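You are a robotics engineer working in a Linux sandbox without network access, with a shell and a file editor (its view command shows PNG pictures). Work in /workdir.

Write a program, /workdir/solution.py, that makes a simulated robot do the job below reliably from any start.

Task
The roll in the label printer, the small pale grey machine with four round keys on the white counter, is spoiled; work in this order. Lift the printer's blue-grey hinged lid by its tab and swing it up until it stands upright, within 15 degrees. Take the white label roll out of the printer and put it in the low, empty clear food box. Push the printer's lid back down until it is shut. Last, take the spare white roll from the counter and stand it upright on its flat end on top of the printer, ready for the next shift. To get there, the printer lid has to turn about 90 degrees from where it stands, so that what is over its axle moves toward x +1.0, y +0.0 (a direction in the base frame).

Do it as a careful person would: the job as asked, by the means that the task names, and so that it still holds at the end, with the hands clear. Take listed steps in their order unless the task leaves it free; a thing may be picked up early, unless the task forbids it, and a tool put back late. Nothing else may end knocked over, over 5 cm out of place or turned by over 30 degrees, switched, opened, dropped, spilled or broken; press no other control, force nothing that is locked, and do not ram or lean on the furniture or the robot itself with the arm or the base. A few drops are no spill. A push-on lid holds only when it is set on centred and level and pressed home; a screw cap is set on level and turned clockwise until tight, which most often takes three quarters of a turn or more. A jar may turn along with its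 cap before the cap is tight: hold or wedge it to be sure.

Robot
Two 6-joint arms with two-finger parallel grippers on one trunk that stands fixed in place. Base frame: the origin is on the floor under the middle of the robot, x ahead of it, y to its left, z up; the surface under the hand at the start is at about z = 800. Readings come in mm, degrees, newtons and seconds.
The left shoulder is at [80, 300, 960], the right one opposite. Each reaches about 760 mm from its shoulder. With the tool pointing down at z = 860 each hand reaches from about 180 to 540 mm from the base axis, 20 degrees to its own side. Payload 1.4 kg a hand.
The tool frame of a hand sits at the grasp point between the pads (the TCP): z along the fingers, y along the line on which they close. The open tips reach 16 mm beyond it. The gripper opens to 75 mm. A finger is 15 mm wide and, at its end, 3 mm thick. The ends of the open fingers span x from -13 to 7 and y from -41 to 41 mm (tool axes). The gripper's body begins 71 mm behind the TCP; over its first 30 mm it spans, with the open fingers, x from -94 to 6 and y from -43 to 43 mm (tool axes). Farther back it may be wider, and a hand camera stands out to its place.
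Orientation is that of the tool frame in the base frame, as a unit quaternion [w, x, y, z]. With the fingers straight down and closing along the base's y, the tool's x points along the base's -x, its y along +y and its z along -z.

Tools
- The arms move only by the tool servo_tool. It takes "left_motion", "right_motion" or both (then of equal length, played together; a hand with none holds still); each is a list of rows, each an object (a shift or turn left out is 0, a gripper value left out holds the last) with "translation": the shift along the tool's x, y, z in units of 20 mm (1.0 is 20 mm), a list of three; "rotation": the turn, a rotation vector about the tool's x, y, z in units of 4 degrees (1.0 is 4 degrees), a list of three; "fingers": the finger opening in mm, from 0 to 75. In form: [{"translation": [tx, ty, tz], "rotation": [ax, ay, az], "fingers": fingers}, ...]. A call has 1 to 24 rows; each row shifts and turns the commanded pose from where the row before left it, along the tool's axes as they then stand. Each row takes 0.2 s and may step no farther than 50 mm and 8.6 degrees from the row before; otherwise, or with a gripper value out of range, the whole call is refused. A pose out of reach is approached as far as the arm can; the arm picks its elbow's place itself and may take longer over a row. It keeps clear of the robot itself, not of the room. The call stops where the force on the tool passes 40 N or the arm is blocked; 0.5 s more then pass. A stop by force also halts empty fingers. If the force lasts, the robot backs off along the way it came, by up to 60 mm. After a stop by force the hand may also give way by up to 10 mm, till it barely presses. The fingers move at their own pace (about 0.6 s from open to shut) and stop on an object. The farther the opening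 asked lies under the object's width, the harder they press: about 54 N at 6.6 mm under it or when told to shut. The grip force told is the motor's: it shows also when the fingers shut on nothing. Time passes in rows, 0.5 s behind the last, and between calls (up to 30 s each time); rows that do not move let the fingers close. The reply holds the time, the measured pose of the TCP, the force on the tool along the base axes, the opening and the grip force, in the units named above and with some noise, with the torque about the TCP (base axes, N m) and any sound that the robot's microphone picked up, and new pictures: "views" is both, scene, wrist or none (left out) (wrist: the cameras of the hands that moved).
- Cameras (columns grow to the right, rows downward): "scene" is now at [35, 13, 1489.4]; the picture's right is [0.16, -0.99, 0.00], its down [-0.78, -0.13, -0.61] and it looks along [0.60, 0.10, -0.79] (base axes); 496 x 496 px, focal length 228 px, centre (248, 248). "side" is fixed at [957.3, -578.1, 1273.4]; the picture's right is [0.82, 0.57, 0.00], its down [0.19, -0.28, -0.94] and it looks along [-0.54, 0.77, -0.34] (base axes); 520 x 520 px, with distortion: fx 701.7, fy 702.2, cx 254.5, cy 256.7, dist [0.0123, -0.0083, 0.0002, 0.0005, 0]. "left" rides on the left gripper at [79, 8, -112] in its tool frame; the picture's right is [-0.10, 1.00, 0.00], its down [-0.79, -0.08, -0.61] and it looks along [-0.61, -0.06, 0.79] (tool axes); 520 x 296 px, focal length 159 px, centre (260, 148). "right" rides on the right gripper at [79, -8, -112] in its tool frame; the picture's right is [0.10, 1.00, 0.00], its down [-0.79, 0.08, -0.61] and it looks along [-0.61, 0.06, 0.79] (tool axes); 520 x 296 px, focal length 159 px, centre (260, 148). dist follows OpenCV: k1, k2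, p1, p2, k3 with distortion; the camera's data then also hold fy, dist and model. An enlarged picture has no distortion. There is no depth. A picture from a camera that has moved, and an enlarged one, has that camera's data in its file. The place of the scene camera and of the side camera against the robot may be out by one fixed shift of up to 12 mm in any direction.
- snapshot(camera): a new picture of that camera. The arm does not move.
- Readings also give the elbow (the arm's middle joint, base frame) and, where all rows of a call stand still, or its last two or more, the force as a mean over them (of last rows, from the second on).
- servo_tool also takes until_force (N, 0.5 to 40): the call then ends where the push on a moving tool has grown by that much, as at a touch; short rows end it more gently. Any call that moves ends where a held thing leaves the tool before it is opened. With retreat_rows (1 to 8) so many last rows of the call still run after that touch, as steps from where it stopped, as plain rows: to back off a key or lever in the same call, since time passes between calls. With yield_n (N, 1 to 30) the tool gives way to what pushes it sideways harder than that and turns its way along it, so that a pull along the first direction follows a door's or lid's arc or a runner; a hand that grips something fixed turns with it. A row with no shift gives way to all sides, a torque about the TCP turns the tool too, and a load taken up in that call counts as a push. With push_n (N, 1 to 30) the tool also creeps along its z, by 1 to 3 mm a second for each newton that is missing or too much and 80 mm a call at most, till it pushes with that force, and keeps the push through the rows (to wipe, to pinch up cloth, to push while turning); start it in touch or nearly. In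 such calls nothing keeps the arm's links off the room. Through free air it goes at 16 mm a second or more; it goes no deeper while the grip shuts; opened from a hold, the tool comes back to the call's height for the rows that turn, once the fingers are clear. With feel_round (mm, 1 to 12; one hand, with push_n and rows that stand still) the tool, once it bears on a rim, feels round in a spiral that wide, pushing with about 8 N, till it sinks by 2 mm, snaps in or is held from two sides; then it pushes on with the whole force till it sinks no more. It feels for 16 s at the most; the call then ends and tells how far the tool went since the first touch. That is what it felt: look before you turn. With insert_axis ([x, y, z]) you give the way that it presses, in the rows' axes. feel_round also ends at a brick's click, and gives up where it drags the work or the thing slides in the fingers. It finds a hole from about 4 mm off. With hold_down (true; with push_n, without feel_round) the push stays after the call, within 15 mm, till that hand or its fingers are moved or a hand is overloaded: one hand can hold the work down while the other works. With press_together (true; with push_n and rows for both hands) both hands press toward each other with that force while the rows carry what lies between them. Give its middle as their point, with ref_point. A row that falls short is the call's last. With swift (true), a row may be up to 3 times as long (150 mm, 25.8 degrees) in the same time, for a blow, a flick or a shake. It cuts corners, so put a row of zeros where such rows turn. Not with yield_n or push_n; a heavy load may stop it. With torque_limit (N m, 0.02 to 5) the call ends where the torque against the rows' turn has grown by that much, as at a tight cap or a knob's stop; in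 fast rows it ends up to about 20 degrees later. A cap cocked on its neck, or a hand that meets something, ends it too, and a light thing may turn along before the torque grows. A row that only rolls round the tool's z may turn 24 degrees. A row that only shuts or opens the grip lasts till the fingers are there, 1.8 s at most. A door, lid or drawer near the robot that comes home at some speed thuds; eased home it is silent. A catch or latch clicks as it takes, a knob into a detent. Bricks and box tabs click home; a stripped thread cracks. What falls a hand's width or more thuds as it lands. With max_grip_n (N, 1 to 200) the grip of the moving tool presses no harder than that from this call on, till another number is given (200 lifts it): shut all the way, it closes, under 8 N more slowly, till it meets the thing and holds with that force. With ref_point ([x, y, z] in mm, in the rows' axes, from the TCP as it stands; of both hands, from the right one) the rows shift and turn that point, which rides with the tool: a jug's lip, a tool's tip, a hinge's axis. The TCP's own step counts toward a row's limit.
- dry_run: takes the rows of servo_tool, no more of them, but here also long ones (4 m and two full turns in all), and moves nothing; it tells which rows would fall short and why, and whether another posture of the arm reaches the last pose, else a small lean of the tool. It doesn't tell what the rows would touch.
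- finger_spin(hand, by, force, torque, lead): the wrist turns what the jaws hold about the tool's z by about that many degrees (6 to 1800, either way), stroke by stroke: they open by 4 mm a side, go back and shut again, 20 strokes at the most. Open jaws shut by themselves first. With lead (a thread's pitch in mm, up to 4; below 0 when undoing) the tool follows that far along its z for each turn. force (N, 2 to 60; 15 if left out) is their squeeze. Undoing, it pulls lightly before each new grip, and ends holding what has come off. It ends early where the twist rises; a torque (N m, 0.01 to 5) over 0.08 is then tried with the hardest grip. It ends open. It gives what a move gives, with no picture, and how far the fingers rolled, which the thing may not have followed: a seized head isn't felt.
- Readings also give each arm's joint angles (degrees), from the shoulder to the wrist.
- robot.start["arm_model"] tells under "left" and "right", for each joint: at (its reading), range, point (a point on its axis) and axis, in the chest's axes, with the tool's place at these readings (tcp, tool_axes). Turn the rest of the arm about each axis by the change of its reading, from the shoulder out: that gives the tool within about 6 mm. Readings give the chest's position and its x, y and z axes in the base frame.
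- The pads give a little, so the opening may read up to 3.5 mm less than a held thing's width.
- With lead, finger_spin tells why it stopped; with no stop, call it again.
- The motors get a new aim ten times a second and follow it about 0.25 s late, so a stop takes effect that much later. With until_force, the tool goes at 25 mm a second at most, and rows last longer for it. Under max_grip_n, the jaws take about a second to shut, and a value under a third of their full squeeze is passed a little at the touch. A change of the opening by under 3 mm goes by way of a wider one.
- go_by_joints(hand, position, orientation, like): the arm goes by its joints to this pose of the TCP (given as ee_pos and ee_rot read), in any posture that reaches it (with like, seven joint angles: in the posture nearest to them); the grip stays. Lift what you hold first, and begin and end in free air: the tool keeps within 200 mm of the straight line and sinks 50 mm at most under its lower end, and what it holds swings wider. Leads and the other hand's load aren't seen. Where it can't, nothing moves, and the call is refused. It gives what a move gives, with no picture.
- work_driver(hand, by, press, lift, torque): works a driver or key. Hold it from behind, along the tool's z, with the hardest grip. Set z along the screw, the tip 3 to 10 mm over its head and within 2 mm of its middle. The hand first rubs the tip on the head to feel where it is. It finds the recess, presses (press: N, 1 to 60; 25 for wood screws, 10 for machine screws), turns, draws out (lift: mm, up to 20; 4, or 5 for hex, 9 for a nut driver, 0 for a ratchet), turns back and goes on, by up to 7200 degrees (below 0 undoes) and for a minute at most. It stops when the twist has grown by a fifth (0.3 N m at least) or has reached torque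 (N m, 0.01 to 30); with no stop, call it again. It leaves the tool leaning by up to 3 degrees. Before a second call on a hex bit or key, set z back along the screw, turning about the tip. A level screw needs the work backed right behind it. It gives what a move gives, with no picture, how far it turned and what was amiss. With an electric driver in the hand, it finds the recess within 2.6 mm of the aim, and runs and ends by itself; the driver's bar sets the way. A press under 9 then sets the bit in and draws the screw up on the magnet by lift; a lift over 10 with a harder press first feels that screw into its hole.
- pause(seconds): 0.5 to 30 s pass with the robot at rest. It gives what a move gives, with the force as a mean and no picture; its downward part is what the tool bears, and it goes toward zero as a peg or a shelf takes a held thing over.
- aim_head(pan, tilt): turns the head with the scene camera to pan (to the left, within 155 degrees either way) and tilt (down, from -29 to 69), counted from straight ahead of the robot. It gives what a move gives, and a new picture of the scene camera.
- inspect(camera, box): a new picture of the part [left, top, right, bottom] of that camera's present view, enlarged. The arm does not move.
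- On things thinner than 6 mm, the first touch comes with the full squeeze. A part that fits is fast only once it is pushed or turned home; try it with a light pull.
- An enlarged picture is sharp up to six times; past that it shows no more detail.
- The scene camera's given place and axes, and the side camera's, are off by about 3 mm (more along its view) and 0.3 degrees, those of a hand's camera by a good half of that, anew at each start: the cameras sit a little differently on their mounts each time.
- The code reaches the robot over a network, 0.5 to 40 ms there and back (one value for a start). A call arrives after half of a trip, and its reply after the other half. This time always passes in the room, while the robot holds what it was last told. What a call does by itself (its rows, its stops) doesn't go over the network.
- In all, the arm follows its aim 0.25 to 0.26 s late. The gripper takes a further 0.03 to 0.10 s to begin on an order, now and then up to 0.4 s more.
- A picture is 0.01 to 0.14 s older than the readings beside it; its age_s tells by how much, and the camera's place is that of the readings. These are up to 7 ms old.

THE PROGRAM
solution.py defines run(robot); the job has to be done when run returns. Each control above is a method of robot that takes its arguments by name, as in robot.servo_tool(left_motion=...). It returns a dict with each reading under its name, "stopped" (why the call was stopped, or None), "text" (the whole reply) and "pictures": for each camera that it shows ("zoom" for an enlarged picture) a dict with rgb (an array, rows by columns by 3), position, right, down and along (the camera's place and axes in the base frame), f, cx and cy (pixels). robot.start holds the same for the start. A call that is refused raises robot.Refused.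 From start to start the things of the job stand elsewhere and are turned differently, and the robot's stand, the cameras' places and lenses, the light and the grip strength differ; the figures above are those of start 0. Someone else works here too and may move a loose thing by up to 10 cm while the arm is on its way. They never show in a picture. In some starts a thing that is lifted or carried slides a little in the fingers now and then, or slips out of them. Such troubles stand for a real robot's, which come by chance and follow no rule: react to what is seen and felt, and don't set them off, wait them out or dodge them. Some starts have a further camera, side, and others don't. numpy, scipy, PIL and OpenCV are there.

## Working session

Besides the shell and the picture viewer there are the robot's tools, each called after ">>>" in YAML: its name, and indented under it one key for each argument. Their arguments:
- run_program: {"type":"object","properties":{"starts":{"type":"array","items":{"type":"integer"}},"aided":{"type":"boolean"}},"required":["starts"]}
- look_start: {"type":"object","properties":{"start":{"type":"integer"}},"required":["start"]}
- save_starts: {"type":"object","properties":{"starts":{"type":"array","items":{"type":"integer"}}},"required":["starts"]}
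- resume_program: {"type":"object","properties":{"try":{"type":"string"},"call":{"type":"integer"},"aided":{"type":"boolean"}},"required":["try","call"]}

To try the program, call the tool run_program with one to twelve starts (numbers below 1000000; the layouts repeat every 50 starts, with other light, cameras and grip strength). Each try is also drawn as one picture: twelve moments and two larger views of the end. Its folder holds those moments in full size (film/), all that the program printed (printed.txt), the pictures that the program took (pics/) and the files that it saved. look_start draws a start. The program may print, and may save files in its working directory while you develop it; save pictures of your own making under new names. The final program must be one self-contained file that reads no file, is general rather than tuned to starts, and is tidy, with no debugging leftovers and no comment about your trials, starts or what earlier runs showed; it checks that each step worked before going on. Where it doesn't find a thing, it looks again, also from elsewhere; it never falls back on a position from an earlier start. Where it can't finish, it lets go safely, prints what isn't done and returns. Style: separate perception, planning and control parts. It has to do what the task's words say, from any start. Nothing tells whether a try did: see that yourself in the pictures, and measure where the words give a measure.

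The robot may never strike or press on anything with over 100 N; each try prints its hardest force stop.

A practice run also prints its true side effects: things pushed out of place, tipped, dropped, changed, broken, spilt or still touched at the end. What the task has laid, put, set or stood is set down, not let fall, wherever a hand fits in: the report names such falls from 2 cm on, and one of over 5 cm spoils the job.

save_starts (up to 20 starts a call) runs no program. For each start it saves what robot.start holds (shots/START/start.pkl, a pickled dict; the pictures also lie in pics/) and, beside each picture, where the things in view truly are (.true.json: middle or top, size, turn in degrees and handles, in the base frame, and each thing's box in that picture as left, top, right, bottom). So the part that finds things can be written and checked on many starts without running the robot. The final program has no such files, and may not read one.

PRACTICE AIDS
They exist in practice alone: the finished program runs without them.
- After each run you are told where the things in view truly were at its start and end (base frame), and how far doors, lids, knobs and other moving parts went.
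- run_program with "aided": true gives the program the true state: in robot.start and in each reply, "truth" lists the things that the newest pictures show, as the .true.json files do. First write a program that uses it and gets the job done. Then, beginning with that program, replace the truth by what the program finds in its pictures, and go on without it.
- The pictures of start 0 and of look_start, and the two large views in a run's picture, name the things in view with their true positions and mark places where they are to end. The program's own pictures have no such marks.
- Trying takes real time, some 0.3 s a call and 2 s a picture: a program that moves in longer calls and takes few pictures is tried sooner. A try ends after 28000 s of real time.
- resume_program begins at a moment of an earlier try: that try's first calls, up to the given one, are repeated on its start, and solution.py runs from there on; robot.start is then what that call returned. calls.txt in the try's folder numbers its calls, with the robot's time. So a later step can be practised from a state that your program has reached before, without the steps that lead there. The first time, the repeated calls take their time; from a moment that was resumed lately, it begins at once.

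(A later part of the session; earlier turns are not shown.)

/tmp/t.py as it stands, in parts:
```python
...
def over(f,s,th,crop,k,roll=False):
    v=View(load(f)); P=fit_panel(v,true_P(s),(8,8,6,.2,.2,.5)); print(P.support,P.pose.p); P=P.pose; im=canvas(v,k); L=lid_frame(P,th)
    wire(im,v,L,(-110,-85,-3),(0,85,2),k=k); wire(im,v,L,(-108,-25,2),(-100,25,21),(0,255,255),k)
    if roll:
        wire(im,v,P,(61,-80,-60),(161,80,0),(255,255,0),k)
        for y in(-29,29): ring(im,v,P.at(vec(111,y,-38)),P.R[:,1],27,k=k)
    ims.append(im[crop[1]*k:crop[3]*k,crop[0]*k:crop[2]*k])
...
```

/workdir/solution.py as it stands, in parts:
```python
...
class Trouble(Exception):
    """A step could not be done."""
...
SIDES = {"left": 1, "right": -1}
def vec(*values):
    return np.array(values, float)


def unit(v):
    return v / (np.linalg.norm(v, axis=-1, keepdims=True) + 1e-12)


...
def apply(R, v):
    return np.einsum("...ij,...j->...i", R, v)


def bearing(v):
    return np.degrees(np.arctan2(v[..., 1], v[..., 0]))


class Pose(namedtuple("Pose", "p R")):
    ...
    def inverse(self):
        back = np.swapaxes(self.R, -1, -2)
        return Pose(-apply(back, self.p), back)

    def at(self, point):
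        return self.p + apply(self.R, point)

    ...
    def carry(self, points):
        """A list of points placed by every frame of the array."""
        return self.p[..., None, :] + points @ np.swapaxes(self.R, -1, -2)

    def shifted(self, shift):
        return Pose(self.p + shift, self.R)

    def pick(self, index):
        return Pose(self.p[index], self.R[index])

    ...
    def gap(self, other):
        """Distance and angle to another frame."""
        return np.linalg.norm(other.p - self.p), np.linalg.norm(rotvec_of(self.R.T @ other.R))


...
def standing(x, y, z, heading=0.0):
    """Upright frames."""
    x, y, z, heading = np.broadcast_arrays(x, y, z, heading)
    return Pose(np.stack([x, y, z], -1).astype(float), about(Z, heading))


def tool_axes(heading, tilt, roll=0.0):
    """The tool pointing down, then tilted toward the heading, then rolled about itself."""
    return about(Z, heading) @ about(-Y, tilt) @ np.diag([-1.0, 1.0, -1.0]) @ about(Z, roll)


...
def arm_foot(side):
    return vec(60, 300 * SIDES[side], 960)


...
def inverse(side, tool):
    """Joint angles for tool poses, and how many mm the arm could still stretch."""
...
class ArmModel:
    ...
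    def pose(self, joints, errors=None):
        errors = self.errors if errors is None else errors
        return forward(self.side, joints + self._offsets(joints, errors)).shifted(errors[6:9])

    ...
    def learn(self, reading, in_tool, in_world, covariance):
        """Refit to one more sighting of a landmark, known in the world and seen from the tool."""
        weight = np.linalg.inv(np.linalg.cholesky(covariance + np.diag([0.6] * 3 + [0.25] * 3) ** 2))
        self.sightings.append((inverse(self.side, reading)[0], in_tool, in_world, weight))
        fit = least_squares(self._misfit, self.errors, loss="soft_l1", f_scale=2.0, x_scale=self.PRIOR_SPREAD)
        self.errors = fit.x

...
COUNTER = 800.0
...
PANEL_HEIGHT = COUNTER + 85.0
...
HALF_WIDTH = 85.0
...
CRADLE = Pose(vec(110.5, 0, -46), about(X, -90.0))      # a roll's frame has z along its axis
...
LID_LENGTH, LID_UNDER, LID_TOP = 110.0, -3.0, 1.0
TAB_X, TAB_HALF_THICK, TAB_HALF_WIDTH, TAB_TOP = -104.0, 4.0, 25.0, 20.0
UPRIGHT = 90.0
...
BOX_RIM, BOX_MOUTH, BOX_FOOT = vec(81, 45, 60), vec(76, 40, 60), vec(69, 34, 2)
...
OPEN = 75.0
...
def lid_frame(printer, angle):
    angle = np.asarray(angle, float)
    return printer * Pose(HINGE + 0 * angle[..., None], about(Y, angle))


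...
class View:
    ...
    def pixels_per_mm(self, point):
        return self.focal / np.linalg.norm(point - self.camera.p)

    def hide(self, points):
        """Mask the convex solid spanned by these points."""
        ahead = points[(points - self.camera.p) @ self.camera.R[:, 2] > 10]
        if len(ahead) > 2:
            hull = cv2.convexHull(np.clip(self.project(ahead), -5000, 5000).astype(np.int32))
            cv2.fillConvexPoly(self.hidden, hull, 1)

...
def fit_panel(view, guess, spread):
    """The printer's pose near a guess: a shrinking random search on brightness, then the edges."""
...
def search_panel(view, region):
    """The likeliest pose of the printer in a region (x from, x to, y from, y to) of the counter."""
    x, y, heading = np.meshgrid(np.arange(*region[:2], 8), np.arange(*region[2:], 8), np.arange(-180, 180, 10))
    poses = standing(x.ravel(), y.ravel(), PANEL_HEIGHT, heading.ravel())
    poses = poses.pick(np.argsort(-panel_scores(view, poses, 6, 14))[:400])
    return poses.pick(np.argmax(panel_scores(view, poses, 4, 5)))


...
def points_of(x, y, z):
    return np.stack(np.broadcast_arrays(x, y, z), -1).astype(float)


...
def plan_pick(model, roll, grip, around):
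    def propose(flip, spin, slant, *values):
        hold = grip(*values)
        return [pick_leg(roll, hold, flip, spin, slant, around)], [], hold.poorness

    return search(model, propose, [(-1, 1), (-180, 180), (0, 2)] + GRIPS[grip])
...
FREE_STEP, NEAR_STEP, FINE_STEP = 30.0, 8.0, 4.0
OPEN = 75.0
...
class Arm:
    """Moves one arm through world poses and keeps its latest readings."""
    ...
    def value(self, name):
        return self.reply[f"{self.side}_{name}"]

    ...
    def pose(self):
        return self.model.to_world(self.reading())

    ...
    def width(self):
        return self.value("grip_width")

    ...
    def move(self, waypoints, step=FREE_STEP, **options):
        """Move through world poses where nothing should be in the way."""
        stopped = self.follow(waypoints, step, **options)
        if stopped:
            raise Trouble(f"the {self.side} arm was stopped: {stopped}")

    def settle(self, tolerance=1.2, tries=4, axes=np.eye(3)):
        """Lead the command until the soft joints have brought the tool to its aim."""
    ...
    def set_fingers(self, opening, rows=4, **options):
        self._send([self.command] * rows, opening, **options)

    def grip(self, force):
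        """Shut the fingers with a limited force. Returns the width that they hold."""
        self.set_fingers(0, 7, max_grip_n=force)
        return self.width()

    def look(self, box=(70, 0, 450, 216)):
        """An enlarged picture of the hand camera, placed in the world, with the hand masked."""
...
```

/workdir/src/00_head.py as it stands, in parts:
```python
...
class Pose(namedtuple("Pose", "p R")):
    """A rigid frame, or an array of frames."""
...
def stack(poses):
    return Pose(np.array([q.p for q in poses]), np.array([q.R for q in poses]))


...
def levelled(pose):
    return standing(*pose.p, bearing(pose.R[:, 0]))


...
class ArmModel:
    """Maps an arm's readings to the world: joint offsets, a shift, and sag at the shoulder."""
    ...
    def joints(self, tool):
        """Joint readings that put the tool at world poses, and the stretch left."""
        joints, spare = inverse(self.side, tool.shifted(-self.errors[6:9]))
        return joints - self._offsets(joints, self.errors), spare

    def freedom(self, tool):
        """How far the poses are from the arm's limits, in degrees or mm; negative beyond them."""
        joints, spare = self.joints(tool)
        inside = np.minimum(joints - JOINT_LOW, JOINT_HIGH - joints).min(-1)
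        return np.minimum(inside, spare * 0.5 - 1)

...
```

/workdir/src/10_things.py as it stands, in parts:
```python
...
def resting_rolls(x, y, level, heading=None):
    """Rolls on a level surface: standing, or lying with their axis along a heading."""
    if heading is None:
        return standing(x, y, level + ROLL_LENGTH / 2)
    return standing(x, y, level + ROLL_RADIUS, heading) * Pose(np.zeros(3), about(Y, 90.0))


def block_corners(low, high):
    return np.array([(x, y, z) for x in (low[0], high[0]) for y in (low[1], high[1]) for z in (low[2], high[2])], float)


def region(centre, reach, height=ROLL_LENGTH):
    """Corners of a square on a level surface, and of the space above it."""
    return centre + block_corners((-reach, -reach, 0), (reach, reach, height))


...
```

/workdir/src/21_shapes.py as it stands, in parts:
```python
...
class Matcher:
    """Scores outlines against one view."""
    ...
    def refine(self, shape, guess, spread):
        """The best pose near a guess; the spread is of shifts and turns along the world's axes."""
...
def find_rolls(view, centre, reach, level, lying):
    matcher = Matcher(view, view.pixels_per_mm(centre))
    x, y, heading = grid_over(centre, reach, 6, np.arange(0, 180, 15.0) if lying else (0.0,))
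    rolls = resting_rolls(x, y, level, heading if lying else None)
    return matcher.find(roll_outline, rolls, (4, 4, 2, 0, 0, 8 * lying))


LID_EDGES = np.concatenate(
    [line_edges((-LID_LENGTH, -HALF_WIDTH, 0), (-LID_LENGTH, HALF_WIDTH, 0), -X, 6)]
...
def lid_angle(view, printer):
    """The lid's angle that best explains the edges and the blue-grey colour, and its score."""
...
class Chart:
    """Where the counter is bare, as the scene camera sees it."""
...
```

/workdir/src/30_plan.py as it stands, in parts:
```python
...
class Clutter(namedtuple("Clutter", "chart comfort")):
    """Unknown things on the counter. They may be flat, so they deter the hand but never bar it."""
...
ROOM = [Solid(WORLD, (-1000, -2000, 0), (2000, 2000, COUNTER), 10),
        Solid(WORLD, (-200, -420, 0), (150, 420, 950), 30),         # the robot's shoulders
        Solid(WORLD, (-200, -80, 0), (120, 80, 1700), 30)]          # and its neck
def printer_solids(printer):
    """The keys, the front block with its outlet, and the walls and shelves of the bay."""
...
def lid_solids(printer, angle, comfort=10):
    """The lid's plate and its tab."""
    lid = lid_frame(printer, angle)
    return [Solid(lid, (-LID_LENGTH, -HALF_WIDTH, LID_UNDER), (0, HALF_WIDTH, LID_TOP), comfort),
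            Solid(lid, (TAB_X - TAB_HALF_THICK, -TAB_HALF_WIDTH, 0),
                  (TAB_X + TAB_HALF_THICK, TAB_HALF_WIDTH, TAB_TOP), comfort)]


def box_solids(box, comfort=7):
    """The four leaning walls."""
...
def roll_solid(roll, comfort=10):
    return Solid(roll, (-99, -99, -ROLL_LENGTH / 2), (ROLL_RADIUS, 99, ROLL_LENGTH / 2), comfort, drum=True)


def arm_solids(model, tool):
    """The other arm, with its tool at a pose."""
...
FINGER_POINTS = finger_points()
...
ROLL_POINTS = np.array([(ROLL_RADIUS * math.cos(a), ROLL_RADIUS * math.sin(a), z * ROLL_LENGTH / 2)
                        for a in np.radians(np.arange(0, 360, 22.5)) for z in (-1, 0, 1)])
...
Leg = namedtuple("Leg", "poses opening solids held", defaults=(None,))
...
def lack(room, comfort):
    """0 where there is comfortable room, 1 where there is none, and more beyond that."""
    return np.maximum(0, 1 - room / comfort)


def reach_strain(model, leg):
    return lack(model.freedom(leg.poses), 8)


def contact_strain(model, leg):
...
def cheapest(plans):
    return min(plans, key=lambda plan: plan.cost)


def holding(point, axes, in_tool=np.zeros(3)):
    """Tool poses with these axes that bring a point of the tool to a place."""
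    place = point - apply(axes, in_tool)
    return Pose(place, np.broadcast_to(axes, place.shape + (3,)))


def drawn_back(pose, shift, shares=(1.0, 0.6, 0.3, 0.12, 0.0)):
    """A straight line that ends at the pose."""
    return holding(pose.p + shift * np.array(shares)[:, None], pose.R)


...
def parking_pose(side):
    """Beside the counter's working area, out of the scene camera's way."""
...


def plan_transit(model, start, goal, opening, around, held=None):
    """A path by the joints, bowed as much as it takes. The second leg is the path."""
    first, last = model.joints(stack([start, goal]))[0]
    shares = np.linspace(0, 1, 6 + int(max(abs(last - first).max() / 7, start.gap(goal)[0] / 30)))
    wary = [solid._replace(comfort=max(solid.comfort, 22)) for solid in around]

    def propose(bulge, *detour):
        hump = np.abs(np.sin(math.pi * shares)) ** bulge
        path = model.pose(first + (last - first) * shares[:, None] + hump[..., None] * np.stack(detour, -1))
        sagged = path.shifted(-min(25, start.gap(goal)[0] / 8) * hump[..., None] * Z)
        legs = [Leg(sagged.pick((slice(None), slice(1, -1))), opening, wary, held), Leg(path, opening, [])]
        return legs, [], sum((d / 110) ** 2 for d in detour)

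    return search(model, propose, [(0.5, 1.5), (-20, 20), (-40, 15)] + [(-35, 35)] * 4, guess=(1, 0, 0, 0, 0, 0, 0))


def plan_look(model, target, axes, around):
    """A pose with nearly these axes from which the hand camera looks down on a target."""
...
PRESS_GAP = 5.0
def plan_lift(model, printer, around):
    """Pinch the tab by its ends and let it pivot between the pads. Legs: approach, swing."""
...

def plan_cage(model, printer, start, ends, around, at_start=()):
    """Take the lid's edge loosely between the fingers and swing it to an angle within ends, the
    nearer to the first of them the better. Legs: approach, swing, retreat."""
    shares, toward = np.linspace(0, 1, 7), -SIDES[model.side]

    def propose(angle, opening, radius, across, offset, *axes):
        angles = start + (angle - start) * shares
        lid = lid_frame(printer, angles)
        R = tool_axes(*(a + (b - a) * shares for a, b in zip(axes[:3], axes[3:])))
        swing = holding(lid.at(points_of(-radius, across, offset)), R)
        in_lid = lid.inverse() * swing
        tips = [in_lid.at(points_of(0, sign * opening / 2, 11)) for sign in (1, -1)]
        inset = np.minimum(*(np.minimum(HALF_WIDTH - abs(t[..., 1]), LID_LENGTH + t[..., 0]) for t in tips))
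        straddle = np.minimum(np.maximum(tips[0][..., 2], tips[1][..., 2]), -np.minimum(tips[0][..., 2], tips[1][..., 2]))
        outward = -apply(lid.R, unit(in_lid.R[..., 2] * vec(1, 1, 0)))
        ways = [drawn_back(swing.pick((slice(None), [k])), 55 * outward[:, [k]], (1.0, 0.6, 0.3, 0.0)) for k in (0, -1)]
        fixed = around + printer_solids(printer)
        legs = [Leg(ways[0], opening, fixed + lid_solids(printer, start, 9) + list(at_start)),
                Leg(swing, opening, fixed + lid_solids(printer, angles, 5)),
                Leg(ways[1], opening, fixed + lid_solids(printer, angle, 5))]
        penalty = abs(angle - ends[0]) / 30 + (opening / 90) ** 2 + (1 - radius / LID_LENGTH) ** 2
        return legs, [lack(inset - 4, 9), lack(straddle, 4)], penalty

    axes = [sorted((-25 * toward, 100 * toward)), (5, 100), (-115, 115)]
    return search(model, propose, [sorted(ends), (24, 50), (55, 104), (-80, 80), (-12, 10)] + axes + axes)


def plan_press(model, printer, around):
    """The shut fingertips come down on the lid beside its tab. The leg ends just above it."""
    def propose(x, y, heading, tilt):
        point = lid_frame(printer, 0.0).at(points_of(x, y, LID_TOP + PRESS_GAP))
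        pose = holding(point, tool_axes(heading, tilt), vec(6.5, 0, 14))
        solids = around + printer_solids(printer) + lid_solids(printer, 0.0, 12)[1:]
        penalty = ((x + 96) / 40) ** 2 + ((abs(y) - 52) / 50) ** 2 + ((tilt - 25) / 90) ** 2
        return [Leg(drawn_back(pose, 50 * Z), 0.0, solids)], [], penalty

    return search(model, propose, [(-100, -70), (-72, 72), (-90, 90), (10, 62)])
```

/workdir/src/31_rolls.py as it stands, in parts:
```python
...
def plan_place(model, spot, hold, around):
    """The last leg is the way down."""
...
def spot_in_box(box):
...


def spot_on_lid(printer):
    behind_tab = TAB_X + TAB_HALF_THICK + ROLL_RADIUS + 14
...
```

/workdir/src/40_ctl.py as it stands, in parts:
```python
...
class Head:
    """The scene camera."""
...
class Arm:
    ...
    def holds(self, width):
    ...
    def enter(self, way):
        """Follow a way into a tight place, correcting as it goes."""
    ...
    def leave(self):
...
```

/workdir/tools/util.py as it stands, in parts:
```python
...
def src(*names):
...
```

View /workdir/view/a.png

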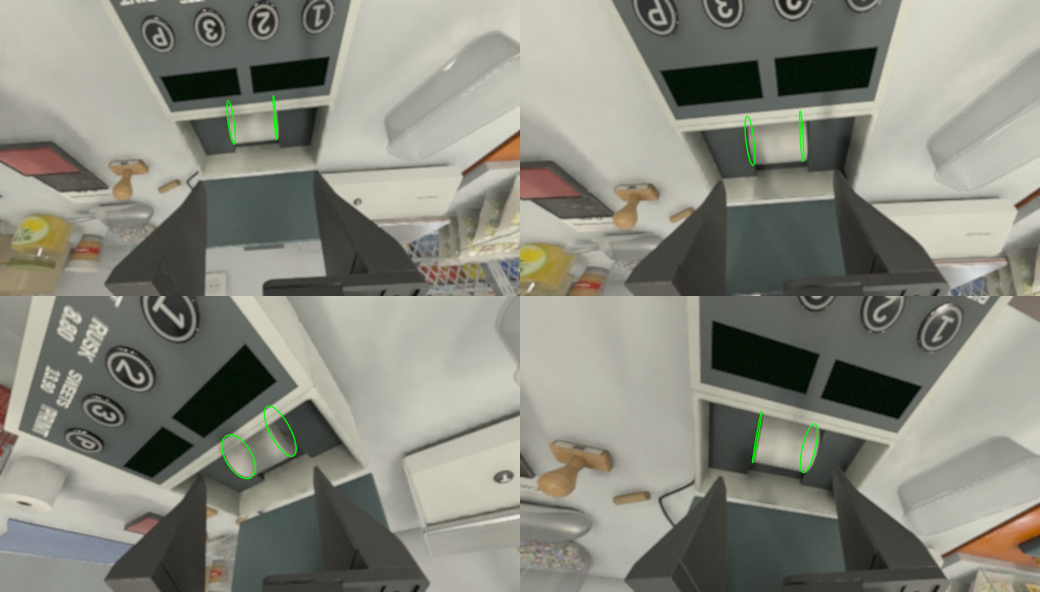

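```bash
cd /workdir && python3 - <<'E'
p='src/30_plan.py'; s=open(p).read()
a=s.index("def plan_cage("); b=s.index("def plan_press(")
s=s[:a]+'''def droop(in_lid, opening):
    """How many degrees the lid sinks until it lies on the lower finger."""
    finger = FINGER_POINTS + opening[..., None, None] / 2 * Y
    x, y, z = np.moveaxis(in_lid.carry(np.concatenate([finger, finger * vec(1, -1, 1)], -2)), -1, 0)
    under = (z < 0) & (x > -LID_LENGTH) & (abs(y) < HALF_WIDTH)
    return np.where(under, np.degrees(np.arctan2(LID_UNDER - z, -x)), 30).min(-1)


def plan_cage(model, printer, start, goal, around, at_start=()):
    """Take the lid's edge loosely between the fingers and swing it toward an angle.
    Legs: approach, swing, and the retreat in reverse. The first value is the fingers' opening."""
    shares, toward = np.linspace(0, 1, 7), -SIDES[model.side]

    def propose(opening, angle, radius, across, offset, *axes):
        angles = start + (angle - start) * shares
        lid = lid_frame(printer, angles)
        R = tool_axes(*(a + (b - a) * shares for a, b in zip(axes[:3], axes[3:])))
        swing = holding(lid.at(points_of(-radius, across, offset)), R)
        in_lid = lid.inverse() * swing
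        tips = [in_lid.at(points_of(0, sign * opening / 2, 11)) for sign in (1, -1)]
        inset = np.minimum(*(np.minimum(HALF_WIDTH - abs(t[..., 1]), LID_LENGTH + t[..., 0]) for t in tips))
        straddle = np.minimum(np.maximum(tips[0][..., 2], tips[1][..., 2]), -np.minimum(tips[0][..., 2], tips[1][..., 2]))
        outward = -apply(lid.R, unit(in_lid.R[..., 2] * vec(1, 1, 0)))
        ways = [drawn_back(swing.pick((slice(None), [k])), 55 * outward[:, [k]], (1.0, 0.6, 0.3, 0.0)) for k in (0, -1)]
        fixed = around + printer_solids(printer)
        legs = [Leg(ways[0], opening, fixed + lid_solids(printer, start, 9) + list(at_start)),
                Leg(swing, opening, fixed + lid_solids(printer, angles, 5)),
                Leg(ways[1], opening, fixed + lid_solids(printer, angle, 5))]
        miss = angle - droop(in_lid.pick((slice(None), [-1])), opening) - goal
        penalty = abs(miss) / (10 if goal > start else 30) + (opening / 90) ** 2 + (1 - radius / LID_LENGTH) ** 2
        return legs, [lack(inset - 4, 9), lack(straddle, 4)], penalty

    axes = [sorted((-25 * toward, 100 * toward)), (5, 100), (-115, 115)]
    return search(model, propose, [(24, 50), (goal, min(goal + 40, 104)), (55, 104), (-80, 80), (-12, 10)] + 2 * axes)


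'''+s[b:]
open(p,'w').write(s)
p='src/21_shapes.py'; s=open(p).read()
a=s.index("LID_EDGES = ")
s=s[:a]+'''def fit_roll(view, guess, spread):
    return Matcher(view, view.pixels_per_mm(guess.p)).refine(roll_outline, guess, spread)


'''+s[a:]
open(p,'w').write(s)
E
cat > src/50_job.py <<'E'
# ======================================================================================
# The workplace: looking and getting about
# ======================================================================================

MIDDLE = vec(510, 0, COUNTER)
PANEL_FOUND, BOX_FOUND, STANDING_FOUND, LYING_FOUND = 0.6, 0.5, 0.55, 0.6
PANS = (0.0, 25.0, -25.0)


class Workplace:
    """The robot, and what it knows of the things."""

    def __init__(self, robot):
        self.head = Head(robot)
        self.arms = {side: Arm(robot, side) for side in SIDES}
        self.printer = self.box = self.chart = None
        self.lid = 0.0
        self.rolls = {}                     # the rolls that lie about, as "old" and "spare"

    def other(self, arm):
        return next(other for other in self.arms.values() if other is not arm)

    def around(self, *without):
        """What is in the way, apart from the printer and the arms."""
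        solids = ROOM + [roll_solid(roll) for name, roll in self.rolls.items() if name not in without]
        return solids + (box_solids(self.box) if self.box else []) + ([Clutter(self.chart, 25)] if self.chart else [])

    def things(self, *without, printer=None):
        printer = printer or self.printer
        return self.around(*without) + (printer_solids(printer) + lid_solids(printer, self.lid) if printer else [])

    def obstacles(self, arm):
        return self.things() + arm_solids(self.other(arm).model, self.other(arm).aim)

    # ---- Getting about ----

    def travel(self, arm, goal):
        held = arm.hold.roll if arm.hold else None
        plan = plan_transit(arm.model, arm.aim, goal, arm.width(), self.obstacles(arm), held)
        if plan.strain >= 1:
            raise Trouble(f"the {arm.side} arm finds no free way")
        arm.move(plan.legs[1][1:], CARRY_STEP if held else FREE_STEP)

    def park(self, arm):
        arm.leave()
        if arm.aim.gap(parking_pose(arm.side))[0] > 40:
            self.travel(arm, parking_pose(arm.side))

    def view_from(self, arm, target, axes):
        self.travel(arm, feasible(plan_look(arm.model, target, axes, self.obstacles(arm))).legs[0][0])

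    # ---- Looking with the head ----

    def survey(self):
        self.find_printer()
        self.find_box()
        self.find_spare()
        self.draw_chart()

    def find_printer(self):
        """Find the printer and its lid. The panel's known height corrects the scene camera's."""
        for pan, guess in [(0.0, self.printer)] * bool(self.printer) + [(pan, None) for pan in PANS]:
            self.head.aim(pan)
            guess = guess or search_panel(self.head.look(region(MIDDLE, 330)), (330, 720, -300, 300))
            view = self.head.look(guess.carry(block_corners((-75, -115, -20), (190, 115, 110))))
            fit = fit_panel(view, guess, (8, 8, 6, 0.3, 0.3, 4))
            if fit.support > PANEL_FOUND:
                break
        else:
            raise Trouble("the printer is not to be seen")
        self.lid = lid_angle(view, levelled(fit.pose))[0]
        rise = (PANEL_HEIGHT - fit.pose.p[2]) * Z
        self.head.correction, printer = self.head.correction.shifted(rise), levelled(fit.pose).shifted(rise)
        if self.printer and printer.gap(self.printer)[0] > 8:
            for arm in self.arms.values():
                arm.model.sightings.clear()
        self.printer = printer

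    def search(self, find, least, places, reach):
        """The first good match at these places: seen by the head, turned head, and then the hands."""
        for pan in PANS:
            self.head.aim(pan)
            for place in places:
                for match in find(self.head.look(region(place, reach + 30)), place, reach):
                    if match.score > least:
                        return match.pose
        for place in places:
            arm = self.arms["left" if place[1] > 0 else "right"]
            self.view_from(arm, place + 100 * Z, tool_axes(bearing(place - arm_foot(arm.side)), 25.0))
            matches = find(arm.look(region(place, reach)), place, reach)
            self.park(arm)
            if matches and matches[0].score > least:
                return matches[0].pose
        return None

    def find_box(self):
        places = [self.box.p] * bool(self.box) if self.box else []
        box = self.search(find_box, BOX_FOUND, places + [MIDDLE + y * Y for y in (290, 0, -290)], 160)
        if box is None:
            raise Trouble("the food box is not to be seen")
        self.box = standing(*box.p[:2], COUNTER, bearing(box.R[:, 0]))

    def find_spare(self):
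        def find(view, place, reach):
            return find_rolls(view, place, reach, COUNTER, False)

        spare = self.search(find, STANDING_FOUND, [MIDDLE + y * Y for y in (-240, 0, 290)], 180)
        if spare is None:
            raise Trouble("the spare roll is not to be seen")
        self.rolls["spare"] = resting_rolls(*spare.p[:2], COUNTER)

    def draw_chart(self):
        known = [self.printer.carry(block_corners(*PRINTER_CORNERS)),
                 lid_frame(self.printer, self.lid).carry(block_corners((-LID_LENGTH, -HALF_WIDTH, -5), (0, HALF_WIDTH, 20))),
                 self.box.carry(block_corners(-BOX_RIM * vec(1, 1, 0), BOX_RIM))]
        known += [roll.carry(1.1 * ROLL_POINTS) for roll in self.rolls.values()]
        self.head.aim(0.0)
        self.chart = Chart(self.head.look(region(MIDDLE, 450)), known)

    # ---- Looking with a hand ----

    def calibrate(self, arm):
        heading, sign = bearing(self.printer.p - arm_foot(arm.side)), SIDES[arm.side]
        for turned, tilt, roll in ((0, 30, 0), (-30, 15, 35), (25, 45, -35))[len(arm.model.sightings):]:
            self.sight_printer(arm, tool_axes(heading + sign * turned, tilt, sign * roll))

    def sight_printer(self, arm, axes):
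        """The printer as the arm finds it from a posture with nearly these tool axes."""
        self.view_from(arm, self.printer.p, axes)
        spread = vec(*[(14, 14, 10, 3, 3, 3), (7, 7, 6, 2, 2, 2), (5, 5, 4, 1, 1, 1)][min(len(arm.model.sightings), 2)])
        fit = fit_panel(arm.look(self.printer.carry(block_corners((-85, -115, 0), (85, 115, 0)))), self.printer, spread)
        if fit.support < PANEL_FOUND or fit.pose.gap(self.printer)[0] > 3.5 * spread[0]:
            raise Trouble(f"the {arm.side} hand doesn't see the printer where it was")
        in_tool = arm.pose().inverse() * fit.pose
        arm.learn(in_tool, self.printer, fit.covariance)
        return levelled(arm.pose() * in_tool)


# ======================================================================================
# The job
# ======================================================================================

TAB_GRIP, DRAG_GRIP, ROLL_GRIP = 12.0, 45.0, 35.0
STAYS_UP, SHUT = 84.0, 2.0


def feasible(plan):
    if plan.strain >= 1:
        raise Trouble(f"the {plan.side} arm has no room or reach for the next move")
    return plan


class Job(Workplace):
    def plans(self, planner, *more):
        """The cheapest of both arms' plans, and its arm."""
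        plan = cheapest(planner(arm.model, self.printer, *more) for arm in self.arms.values())
        return self.arms[plan.side], plan

    def achieve(self, action, done, tries=4):
        """Act and then look, until it is done."""
        for _ in range(tries):
            try:
                action()
            except Trouble as trouble:
                print(trouble)
            self.stand_back()
            if done():
                return
        raise Trouble("too many tries")

    def stand_back(self):
        for arm in sorted(self.arms.values(), key=lambda arm: not arm.way_out):
            if arm.opening == 0:
                arm.set_fingers(OPEN)
            arm.hold = None
            self.park(arm)
            arm.set_fingers(OPEN)

    def prepare(self):
        for arm in self.arms.values():
            arm.move([arm.aim.shifted(110 * Z)])
        self.stand_back()
        self.survey()

    # ---- The lid ----

    def open_lid(self):
        def stands():
            self.find_printer()
            return self.lid >= STAYS_UP

        self.achieve(lambda: self.lift_lid() if self.lid < 45 else self.swing_lid(UPRIGHT), stands)

    def shut_lid(self):
        def is_shut():
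            self.find_printer()
            return self.lid <= SHUT

        def shut():
            if self.lid > 15:
                self.swing_lid(5.0)
            self.press_lid()

        self.achieve(shut, is_shut)

    def lift_lid(self):
        """Swing the lid up by its tab. Where that arm's reach ends early, the other takes over."""
        arm, plan = self.plans(plan_lift, self.around())
        helper, helper_sees = self.other(arm), None
        if plan.values[3] < UPRIGHT - 3:
            relay = self.plan_relay(helper, self.printer, plan)
            if relay.strain < 0.85 or plan.values[3] < STAYS_UP - 1:
                self.calibrate(helper)
                helper_sees = self.sight_printer(helper, relay.legs[1][0].R)
                self.park(helper)
        self.calibrate(arm)
        plan = feasible(plan_lift(arm.model, self.sight_printer(arm, plan.legs[1][0].R), self.around()))
        relay = helper_sees and feasible(self.plan_relay(helper, helper_sees, plan))
        approach, swing = plan.legs
        self.travel(arm, approach[0])
        arm.enter(approach + swing[:1])
        arm.grip(TAB_GRIP, 2 * TAB_HALF_WIDTH)
        arm.way_out = []
        arm.move(swing[1:], NEAR_STEP)
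        arm.settle(tries=2)
        self.lid = plan.values[3] - 2
        if relay:
            self.enter_cage(helper, relay)
        self.release_tab(arm)
        if relay:
            self.park(arm)
            self.swing_cage(helper, relay)
            self.lid = UPRIGHT

    def plan_relay(self, helper, printer, lift):
        lifter = arm_solids(self.other(helper).model, lift.legs[1][-1])
        return plan_cage(helper.model, printer, lift.values[3] - 2, UPRIGHT + 2, self.around(), lifter)

    def release_tab(self, arm):
        arm.way_out = [arm.aim.shifted(50 * unit(Z - 0.6 * arm.aim.R[:, 2]))]
        arm.set_fingers(OPEN)
        arm.leave()

    def enter_cage(self, arm, plan):
        arm.set_fingers(plan.values[0])
        self.travel(arm, plan.legs[0][0])
        arm.enter(plan.legs[0])

    def swing_cage(self, arm, plan):
        arm.move(plan.legs[1][1:], NEAR_STEP)
        arm.settle(tries=2)
        arm.way_out = plan.legs[2][-2::-1]
        arm.leave()

    def swing_lid(self, goal):
        arm, plan = self.plans(plan_cage, self.lid, goal, self.around())
        self.calibrate(arm)
        printer = self.sight_printer(arm, plan.legs[1][0].R)
        plan = feasible(plan_cage(arm.model, printer, self.lid, goal, self.around()))
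        self.enter_cage(arm, plan)
        self.swing_cage(arm, plan)
        self.lid = goal

    def press_lid(self):
        arm, plan = self.plans(plan_press, self.around())
        self.park(self.other(arm))
        arm.set_fingers(OPEN)
        self.calibrate(arm)
        way = feasible(plan_press(arm.model, self.sight_printer(arm, plan.legs[0][0].R), self.around())).legs[0]
        arm.set_fingers(1.0)
        self.travel(arm, way[0])
        arm.enter(way)
        arm.move([way[-1].shifted(-(PRESS_GAP + 10) * Z)], FINE_STEP)
        arm.leave()

    # ---- The rolls ----

    def grasp(self, arm, way, hold):
        arm.enter(way)
        arm.grip(ROLL_GRIP, hold.width)
        arm.hold = hold
        arm.leave()
        if not arm.holds(hold.width):
            raise Trouble("the roll slipped out")

    def take_from_bay(self):
        """Returns the arm that holds the old roll."""
        spot = spot_in_box(self.box)
        arm = self.arms["left"]
        plan, hold = plan_pick(arm.model, self.printer * CRADLE, end_grip, self.things(), spot)
        self.calibrate(arm)
        printer = self.sight_printer(arm, plan.legs[0][-1].R)
        plan, hold = plan_pick(arm.model, printer * CRADLE, end_grip, self.things(printer=printer), spot)
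        self.travel(arm, feasible(plan).legs[0][0])
        self.grasp(arm, plan.legs[0], hold)
        return arm

    def take(self, arm, name, grip, spot):
        self.calibrate(arm)
        for _ in range(4):
            roll = self.rolls[name]
            plan, hold = plan_pick(arm.model, roll, grip, self.things(name), spot)
            way = feasible(plan).legs[0]
            self.travel(arm, way[0])
            foot = roll.p * vec(1, 1, 0) + COUNTER * Z
            matches = find_rolls(arm.look(region(foot, 110)), foot, 110, COUNTER, False)
            if not matches or matches[0].score < STANDING_FOUND:
                raise Trouble("the roll is not where it was")
            shift = (matches[0].pose.p - roll.p) * vec(1, 1, 0)
            self.rolls[name] = roll.shifted(shift)
            if np.linalg.norm(shift) < 12:
                self.grasp(arm, [pose.shifted(shift) for pose in way], hold)
                del self.rolls[name]
                return
        raise Trouble("the roll keeps moving")

    def set_down(self, arm, way):
        arm.enter(way)
        arm.set_fingers(arm.hold.width + 14)
        arm.hold = None
        arm.leave()

    def put_in_box(self, arm):
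        for _ in range(4):
            way = feasible(plan_place(arm.model, spot_in_box(self.box), arm.hold, self.things())).legs[1]
            self.travel(arm, way[0])
            view = arm.look(region(self.box.p, 150))
            view.hide((arm.pose() * arm.hold.roll).carry(1.2 * ROLL_POINTS))
            matches = find_box(view, self.box.p, 110)
            box = standing(*matches[0].pose.p[:2], COUNTER, bearing(matches[0].pose.R[:, 0]))
            shift, self.box = box.p - self.box.p, box
            if np.linalg.norm(shift) < 12:
                return self.set_down(arm, [pose.shifted(shift) for pose in way])
        raise Trouble("the box keeps moving")

    def put_on_lid(self, arm):
        way = feasible(plan_place(arm.model, spot_on_lid(self.printer), arm.hold, self.things())).legs[1]
        self.travel(arm, way[0])
        self.set_down(arm, way)

    def discard_old_roll(self):
        self.achieve(lambda: self.put_in_box(self.take_from_bay()), lambda: True)

    def stand_spare_roll(self):
        def act():
            arm = self.arms["right"]
            self.take(arm, "spare", side_grip, spot_on_lid(self.printer))
            self.put_on_lid(arm)

        self.achieve(act, lambda: True)


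def run(robot):
    job = Job(robot)
    steps = [("finding the things", job.prepare), ("opening the lid", job.open_lid),
             ("putting the old roll in the box", job.discard_old_roll), ("shutting the lid", job.shut_lid),
             ("standing the spare roll on the printer", job.stand_spare_roll)]
    for k, (_, step) in enumerate(steps):
        try:
            step()
        except (Trouble, robot.Refused) as trouble:
            print(f"Stopped: {trouble}. Not done: {'; '.join(name for name, _ in steps[k:])}.")
            return
    print("Done.")
E
cat > dev/trace.py <<'E'


# ---------------- development trace ----------------
import pickle, time, functools, traceback
np.set_printoptions(precision=1, suppress=True, linewidth=200)
LOG = open('log.txt', 'w'); DEPTH = [0]; STATE = dict(n=0, t=0.0, truth={}, pic=0, last=None, job=None)
def log(*a): print(f"{STATE['n']:3d} " + ' ' * DEPTH[0], *a, file=LOG, flush=True)
def brief(x):
    if isinstance(x, Arm): return x.side
    if isinstance(x, ArmModel): return x.side
    if isinstance(x, Pose): return f"P{x.p}/{bearing(x.R[:,0]):.1f}" if x.p.ndim == 1 else 'poses'
    if isinstance(x, Plan): return f"plan({x.side} strain {x.strain:.2f} cost {x.cost:.2f} {x.values})"
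    if isinstance(x, Fit): return f"fit({brief(x.pose)} {x.support:.2f})"
    if isinstance(x, Match): return f"m({x.pose.p} ax{np.round(x.pose.R[:,2],2).tolist()} h{bearing(x.pose.R[:,0]):.0f} {x.score:.2f})"
    if isinstance(x, Hold): return f"hold({x.roll.p})"
    if isinstance(x, (list, tuple)) and len(x) and isinstance(x[0], (Match, Plan, float)): return ' '.join(brief(v) for v in x[:3])
    if isinstance(x, float): return f"{x:.2f}"
    if isinstance(x, (str, bool, int, np.bool_)): return str(x)
    return ''
class Spy:
    def __init__(s, robot): s.robot = robot; s.Refused = robot.Refused; s.start = robot.start; s.note(robot.start)
    def note(s, r):
        STATE['t'] = r.get('time_s', STATE['t']); STATE['last'] = r
        seen = {}
        for t in r.get('truth') or []: seen.setdefault(t['name'], []).append(t)
        for name in ('printer lid', 'label printer', 'sample box', 'label roll', 'rubber stamp'):
            if name in seen:
                d = [(t['centre'], t.get('now', t.get('yaw')), t.get('tilt', '')) for t in seen[name]]
                old = STATE['truth'].get(name, [])
                def same(a, b): return np.abs(np.subtract(a[0], b[0])).max() < 1.5 and abs(a[1] - b[1]) < 1.5 or name == 'label roll' and np.abs(np.subtract(a[0], b[0])).max() < 1.5
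                new = [x for x in d if not any(same(x, o) for o in old)]
                if new: log('      TRUE', name, str(new).replace('.0', '')); STATE['truth'][name] = (d + old)[:2] if name == 'label roll' else d
    def __getattr__(s, name):
        f = getattr(s.robot, name)
        def call(**k):
            r = f(**k); STATE['n'] += 1; s.note(r)
            extra = [l for l in r['text'].split('\n') if 'heard' in l.lower() or 'out of reach' in l]
            if r.get('stopped') or extra: log('      !!', r.get('stopped'), extra)
            return r
        return call
def traced(f, name, after=False, quiet=None):
    @functools.wraps(f)
    def g(*a, **k):
        t = time.process_time(); args = ' '.join(filter(None, (brief(x) for x in a)))
        if not after: log(name, args); DEPTH[0] += 1
        try: r = f(*a, **k)
        except Trouble as e:
            if not getattr(e, 'told', 0): log('TROUBLE in', name, e); e.told = 1
            raise
        finally:
            if not after: DEPTH[0] -= 1
        if after and not (quiet and quiet(r)): log(name, args, '->', brief(r), f'[{time.process_time()-t:.1f}s]' if time.process_time()-t > 3 else '')
        elif not after and brief(r): log('->', brief(r))
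        return r
    return g
for _n in list(globals()):
    if _n.startswith('plan_') or _n in ('fit_panel', 'find_box', 'find_rolls', 'lid_angle', 'fit_roll', 'find_any_rolls', 'bay_roll'):
        globals()[_n] = traced(globals()[_n], _n, True, (lambda r: r.cost < 0.6) if _n in ('plan_transit', 'plan_look') else None)
for _c in (Workplace, Job):
    for _n, _f in list(vars(_c).items()):
        if callable(_f) and not _n.startswith('_') and _n not in ('other', 'around', 'things', 'obstacles', 'plans', 'travel', 'view_from', 'park', 'achieve', 'search', 'plan_relay', 'calibrate', 'sight_printer'):
            setattr(_c, _n, traced(_f, _n))
def _state(f, name):
    def g(a, *x, **k):
        try: return f(a, *x, **k)
        finally: log('  .', name, a.side[0], 'at', a.pose().p, 'miss', a.pose().p - a.aim.p, 'trim', a.trim, 'F', np.round(a.value('wrist_force')), 'w', a.width())
    return g
for _n in ('enter', 'grip'): setattr(Arm, _n, _state(getattr(Arm, _n), _n))
def _keep(f):
    def g(s, *a, **k):
        v = f(s, *a, **k)
        d = dict(rgb=v.rgb.astype(np.uint8), p=v.camera.p, R=v.camera.R, f=v.focal, c=v.centre, hidden=v.hidden, truth=STATE['last'].get('truth'))
        j = STATE['job']
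        if j.printer: d['P'] = tuple(j.printer)
        if j.box: d['box'] = tuple(j.box)
        if isinstance(s, Arm):
            d['tool'] = tuple(s.pose())
            if s.hold: d['held'] = tuple(s.hold.roll)
        pickle.dump(d, open(f"v{STATE['n']:03d}.pkl", 'wb'))
        return v
    return g
Arm.look = _keep(Arm.look); Head.look = _keep(Head.look)
_init = Workplace.__init__
def _i(s, robot): _init(s, robot); STATE['job'] = s
Workplace.__init__ = _i
_run = run
def run(robot):
    t = time.time()
    try: _run(Spy(robot))
    except Exception: log(traceback.format_exc()); raise
    log('END robot time', STATE['t'], 'real', round(time.time() - t), 'cpu', round(time.process_time()))
E
cat > b.sh <<'E'
#!/bin/bash
cd /workdir; cat src/*.py "$@" > solution.py; python3 -m py_compile solution.py
E
./b.sh dev/trace.py && python3 -m pyflakes solution.py 2>&1 | head
```

```text
python3.13: No module named pyflakes
```

>>> run_program:
  starts: [9]
  aided: true

```text
start 9: the program ran to its end; ended at 64 s after 40 calls; force stops 0; side effects: none; picture: runs/012_start9/film.png
truly, at the start (base frame, mm): printer lid middle [491.0, 62.0, 889.0], turned to -0.0 degrees (shut 0.0, open 105.0); sample box middle [473.0, 274.0, 830.0], turned -49.0 degrees; label roll middle [472.0, -134.0, 829.0], turned -149.0 degrees; label printer middle [427.0, 58.0, 842.0], turned -87.0 degrees; ink pad middle [550.0, -280.0, 808.0], turned -90.0 degrees; biscuit price key middle [364.0, 111.0, 887.0], slid to -0.0 (shut 0.0, open 2.0); rusk price key middle [366.0, 74.0, 887.0], slid to -0.0 (shut 0.0, open 2.0); rubber stamp middle [550.0, -140.0, 839.0], turned -90.0 degrees; shop scale tare button middle [646.0, 310.0, 864.0], slid to -0.0 (shut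 0.0, open 2.0); sweets price key middle [368.0, 36.0, 887.0], slid to -0.0 (shut 0.0, open 2.0); old price card middle [647.0, -290.0, 800.0], turned -90.0 degrees; left counter drawer middle [470.0, 210.0, 645.0], slid to 0.0 (shut 0.0, open 380.0); print key middle [370.0, -1.0, 887.0], slid to -0.0 (shut 0.0, open 2.0); right counter drawer middle [470.0, -470.0, 645.0], slid to 0.0 (shut 0.0, open 380.0); empty roll core middle [625.0, -95.0, 808.0], turned -150.0 degrees; sweets scoop middle [720.0, -290.0, 821.0], turned -90.0 degrees
truly, at the end (base frame, mm): printer lid middle [548.0, 65.0, 947.0], turned to 87.9 degrees (shut 0.0, open 105.0); label roll middle [494.0, 62.0, 839.0], turned 3.0 degrees; sample box middle [473.0, 274.0, 830.0], turned -49.0 degrees; label roll middle [472.0, -134.0, 829.0], turned -149.0 degrees; label printer middle [427.0, 58.0, 842.0], turned -87.0 degrees; rusk price key middle [366.0, 74.0, 887.0], slid to -0.0 (shut 0.0, open 2.0); sweets price key middle [368.0, 36.0, 887.0], slid to -0.0 (shut 0.0, open 2.0); biscuit price key middle [364.0, 111.0, 887.0], slid to -0.0 (shut 0.0, open 2.0); print key middle [370.0, -1.0, 887.0], slid to -0.0 (shut 0.0, open 2.0); label printer cord middle [648.0, -50.0, 812.0]; empty roll core middle [625.0, -95.0, 808.0], turned -150.0 degrees; rubber stamp middle [550.0, -140.0, 839.0], turned -90.0 degrees; shop scale tare button middle [646.0, 310.0, 864.0], slid to -0.0 (shut 0.0, open 2.0); label printer plug middle [770.0, 0.0, 821.0], turned -90.0 degrees; microfibre cloth middle [471.0, -631.0, 803.0], its own corners [[305.0, -461.0, 803.0], [303.0, -785.0, 804.0], [626.0, -793.0, 803.0], [628.0, -470.0, 805.0]], 100% lying open; ink pad middle [550.0, -280.0, 808.0],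 turned -90.0 degrees
truly, parts that move: printer lid turns from 0 (shut) to 105 (open) degrees: -0 at the start, -0 to 87.9 on the way, 87.9 at the end; biscuit price key slides from 0 (shut) to 2 (open) mm: -0 at the start, -0 to -0 on the way, -0 at the end; rusk price key slides from 0 (shut) to 2 (open) mm: -0 at the start, -0 to -0 on the way, -0 at the end; shop scale tare button slides from 0 (shut) to 2 (open) mm: -0 at the start, -0 to -0 on the way, -0 at the end; sweets price key slides from 0 (shut) to 2 (open) mm: -0 at the start, -0 to -0 on the way, -0 at the end; left counter drawer slides from 0 (shut) to 380 (open) mm: 0 at the start, 0 to 0 on the way, 0 at the end; print key slides from 0 (shut) to 2 (open) mm: -0 at the start, -0 to -0 on the way, -0 at the end; right counter drawer slides from 0 (shut) to 380 (open) mm: 0 at the start, 0 to 0 on the way, 0 at the end
Stopped: the left arm finds no free way. Not done: opening the lid; putting the old roll in the box; shutting the lid; standing the spare roll on the printer.
```

```bash
cd /workdir && cat runs/012_start9/log.txt
```

```text
  0        TRUE printer lid [([491, 62, 889], -0, '')]
  0        TRUE label printer [([427, 58, 842], -87, 0)]
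  0        TRUE sample box [([473, 274, 830], -49, 0)]
  0        TRUE label roll [([472, -134, 829], -149, 0)]
  0        TRUE rubber stamp [([550, -140, 839], -90, 0)]
  0  prepare 
  2   stand_back 
  4   survey 
  4    find_printer 
  7     fit_panel P[378.  60. 885.]/0.0 -> fit(P[378.7  62.3 888. ]/3.3 1.00) 
  7     lid_angle P[378.7  62.3 888. ]/3.3 -> 0.00 2.09 
  7    find_box 
  8     find_box 160 -> m([465.6 281.3 800.9] ax[0.0, -0.0, 1.0] h130 0.90) m([670.7 259.3 797.3] ax[0.0, -0.0, 1.0] h1 0.68) m([671.5 314.9 800.7] ax[-0.0, -0.0, 1.0] h91 0.63) 
  8    find_spare 
  9     find_rolls 180 800.00 False -> m([ 466.6 -127.4  827.6] ax[0.0, -0.0, 1.0] h0 1.05) m([ 464.8 -127.   830.1] ax[0.0, -0.0, 1.0] h0 1.04) m([ 435.4 -113.7  828.5] ax[0.0, -0.0, 1.0] h0 0.27) 
  9    draw_chart 
 10  open_lid 
 10   lift_lid 
 10    plan_lift left P[378.7  62.3 885. ]/3.3 -> plan(left strain 0.00 cost 0.00 [32.4 34.9 38.3 90. ]) 
 10    plan_lift right P[378.7  62.3 885. ]/3.3 -> plan(right strain 0.15 cost 0.19 [36.9 56.7 55.3 84.6]) 
 13    fit_panel P[378.7  62.3 885. ]/3.3 -> fit(P[388.2  42.  897.2]/4.8 1.00) 
 16    fit_panel P[378.7  62.3 885. ]/3.3 -> fit(P[379.4  62.7 885.5]/3.2 0.99) 
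 19    fit_panel P[378.7  62.3 885. ]/3.3 -> fit(P[379.8  61.8 886.4]/4.0 0.99) 
 22    fit_panel P[378.7  62.3 885. ]/3.3 -> fit(P[378.1  61.7 884.9]/3.3 1.00) 
 22    plan_lift left P[378.3  61.9 885. ]/3.3 -> plan(left strain 0.00 cost 0.00 [32.1 55.7 37.2 90. ]) 
 34      . enter l at [436.6  65.6 908.4] miss [-0.3  0.3 -2. ] trim [ 3.4 -1.3 -2.2] F [-4.  2. -1.] w 75.0
 35      . grip l at [437.4  66.9 908.9] miss [ 0.4  1.5 -1.5] trim [ 3.4 -1.3 -2.2] F [-2.  2. -1.] w 49.9
 36          TRUE printer lid [([547, 65, 947], 86.1, '')]
 38          TRUE printer lid [([548, 65, 947], 87.9, '')]
 38    release_tab left
 40   stand_back 
 40    plan_transit left P[ 544.2   71.6 1048.7]/-176.7 P[ 240.  450. 1010.]/-140.0 74.90 -> plan(left strain 1.12 cost 2.95 [  0.5   1.7 -17.5  35.   -0.3  -1.7  -0.5]) [3.8s]
 40    TROUBLE in stand_back the left arm finds no free way
 40  END robot time 63.8 real 164 cpu 14
```

```bash
cd /workdir && cat > /tmp/t3.py <<'E'
exec(open('/workdir/tools/util.py').read()); src()
P=standing(378.7,62.3,885,3.3); m=ArmModel('left')
start=Pose(vec(544.2,71.6,1048.7),tool_axes(3.3,37.2)); goal=parking_pose('left')
print(m.joints(start),m.joints(goal),m.freedom(start),m.freedom(goal))
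sol=ROOM+printer_solids(P)+lid_solids(P,88.)
p=plan_transit(m,start,goal,75,sol); print(p.strain,p.values)
L=stack(p.legs[0]); leg=Leg(Pose(L.p[None],L.R[None]),75,[])
print(reach_strain(m,leg))
for s in sol: print(np.round(contact_strain(m,leg._replace(solids=[s._replace(comfort=max(s.comfort,22))])),2).tolist())
E
python3 /tmp/t3.py
```

```text
(array([ 29. ,  53. ,  13.8,  80.1, 108.9,  26.7]), np.float64(-4.966952535285145)) (array([-39.8,  -7.7, 103.8,  73.7,  90. ,   0.2]), np.float64(151.13192833176078)) -3.4834762676425726 14.330353875470522
1.124999999999993 [  0.5  -0.  -19.9  35.   -2.1   2.7   0.8]
[[0.4 0.  0.  0.  0.  0.  0.  0.  0.  0.  0.  0.  0.  0.  0.  0.  0.  0.  0.  0. ]]
[[0.0, 0.0, 0.0, 0.0, 0.0, 0.0, 0.0, 0.0, 0.0, 0.0, 0.0, 0.0, 0.0, 0.0, 0.0, 0.0, 0.0, 0.0, 0.0, 0.0]]
[[0.0, 0.0, 0.0, 0.0, 0.0, 0.0, 0.0, 0.0, 0.0, 0.0, 0.0, 0.0, 0.0, 0.0, 0.0, 0.0, 0.0, 0.0, 0.0, 0.0]]
[[0.0, 0.0, 0.0, 0.0, 0.0, 0.0, 0.0, 0.0, 0.0, 0.0, 0.0, 0.0, 0.0, 0.0, 0.0, 0.0, 0.0, 0.0, 0.0, 0.0]]
[[0.0, 0.0, 0.0, 0.0, 0.0, 0.0, 0.0, 0.0, 0.0, 0.0, 0.0, 0.0, 0.0, 0.0, 0.0, 0.0, 0.0, 0.0, 0.0, 0.0]]
[[0.0, 0.0, 0.0, 0.0, 0.0, 0.0, 0.0, 0.0, 0.0, 0.0, 0.0, 0.0, 0.0, 0.0, 0.0, 0.0, 0.0, 0.0, 0.0, 0.0]]
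[[0.0, 0.0, 0.0, 0.0, 0.0, 0.0, 0.0, 0.0, 0.0, 0.0, 0.0, 0.0, 0.0, 0.0, 0.0, 0.0, 0.0, 0.0, 0.0, 0.0]]
[[0.0, 0.0, 0.0, 0.0, 0.0, 0.0, 0.0, 0.0, 0.0, 0.0, 0.0, 0.0, 0.0, 0.0, 0.0, 0.0, 0.0, 0.0, 0.0, 0.0]]
[[0.0, 0.0, 0.0, 0.0, 0.0, 0.0, 0.0, 0.0, 0.0, 0.0, 0.0, 0.0, 0.0, 0.0, 0.0, 0.0, 0.0, 0.0, 0.0, 0.0]]
[[0.0, 0.0, 0.0, 0.0, 0.0, 0.0, 0.0, 0.0, 0.0, 0.0, 0.0, 0.0, 0.0, 0.0, 0.0, 0.0, 0.0, 0.0, 0.0, 0.0]]
[[0.0, 0.0, 0.0, 0.0, 0.0, 0.0, 0.0, 0.0, 0.0, 0.0, 0.0, 0.0, 0.0, 0.0, 0.0, 0.0, 0.0, 0.0, 0.0, 0.0]]
[[0.0, 0.0, 0.0, 0.0, 0.0, 0.0, 0.0, 0.0, 0.0, 0.0, 0.0, 0.0, 0.0, 0.0, 0.0, 0.0, 0.0, 0.0, 0.0, 0.0]]
[[0.0, 0.0, 0.0, 0.0, 0.0, 0.0, 0.0, 0.0, 0.0, 0.0, 0.0, 0.0, 0.0, 0.0, 0.0, 0.0, 0.0, 0.0, 0.0, 0.0]]
[[0.0, 0.0, 0.0, 0.0, 0.0, 0.0, 0.0, 0.0, 0.0, 0.0, 0.0, 0.0, 0.0, 0.0, 0.0, 0.0, 0.0, 0.0, 0.0, 0.0]]
[[0.0, 0.0, 0.0, 0.0, 0.0, 0.0, 0.0, 0.0, 0.0, 0.0, 0.0, 0.0, 0.0, 0.0, 0.0, 0.0, 0.0, 0.0, 0.0, 0.0]]
```

```bash
cd /workdir && python3 - <<'E'
p='src/30_plan.py'; s=open(p).read()
s=s.replace('''The second leg is the path."""''','''The second leg has the poses in between."""''')
s=s.replace('''start.gap(goal)[0] / 30)))
''','''start.gap(goal)[0] / 30)))[1:-1]
''')
s=s.replace('''        legs = [Leg(sagged.pick((slice(None), slice(1, -1))), opening, wary, held), Leg(path, opening, [])]
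        return legs, [], sum((d / 110) ** 2 for d in detour)''','''        return [Leg(sagged, opening, wary, held), Leg(path, opening, [])], [], sum((d / 110) ** 2 for d in detour)''')
s=s.replace("np.abs(np.sin(math.pi * shares)) ** bulge","np.sin(math.pi * shares) ** bulge")
open(p,'w').write(s)
p='src/50_job.py'; s=open(p).read()
s=s.replace("arm.move(plan.legs[1][1:], CARRY_STEP if held else FREE_STEP)","arm.move(plan.legs[1] + [goal], CARRY_STEP if held else FREE_STEP)")
open(p,'w').write(s)
E
./b.sh dev/trace.py
```

```text
(no output)
```

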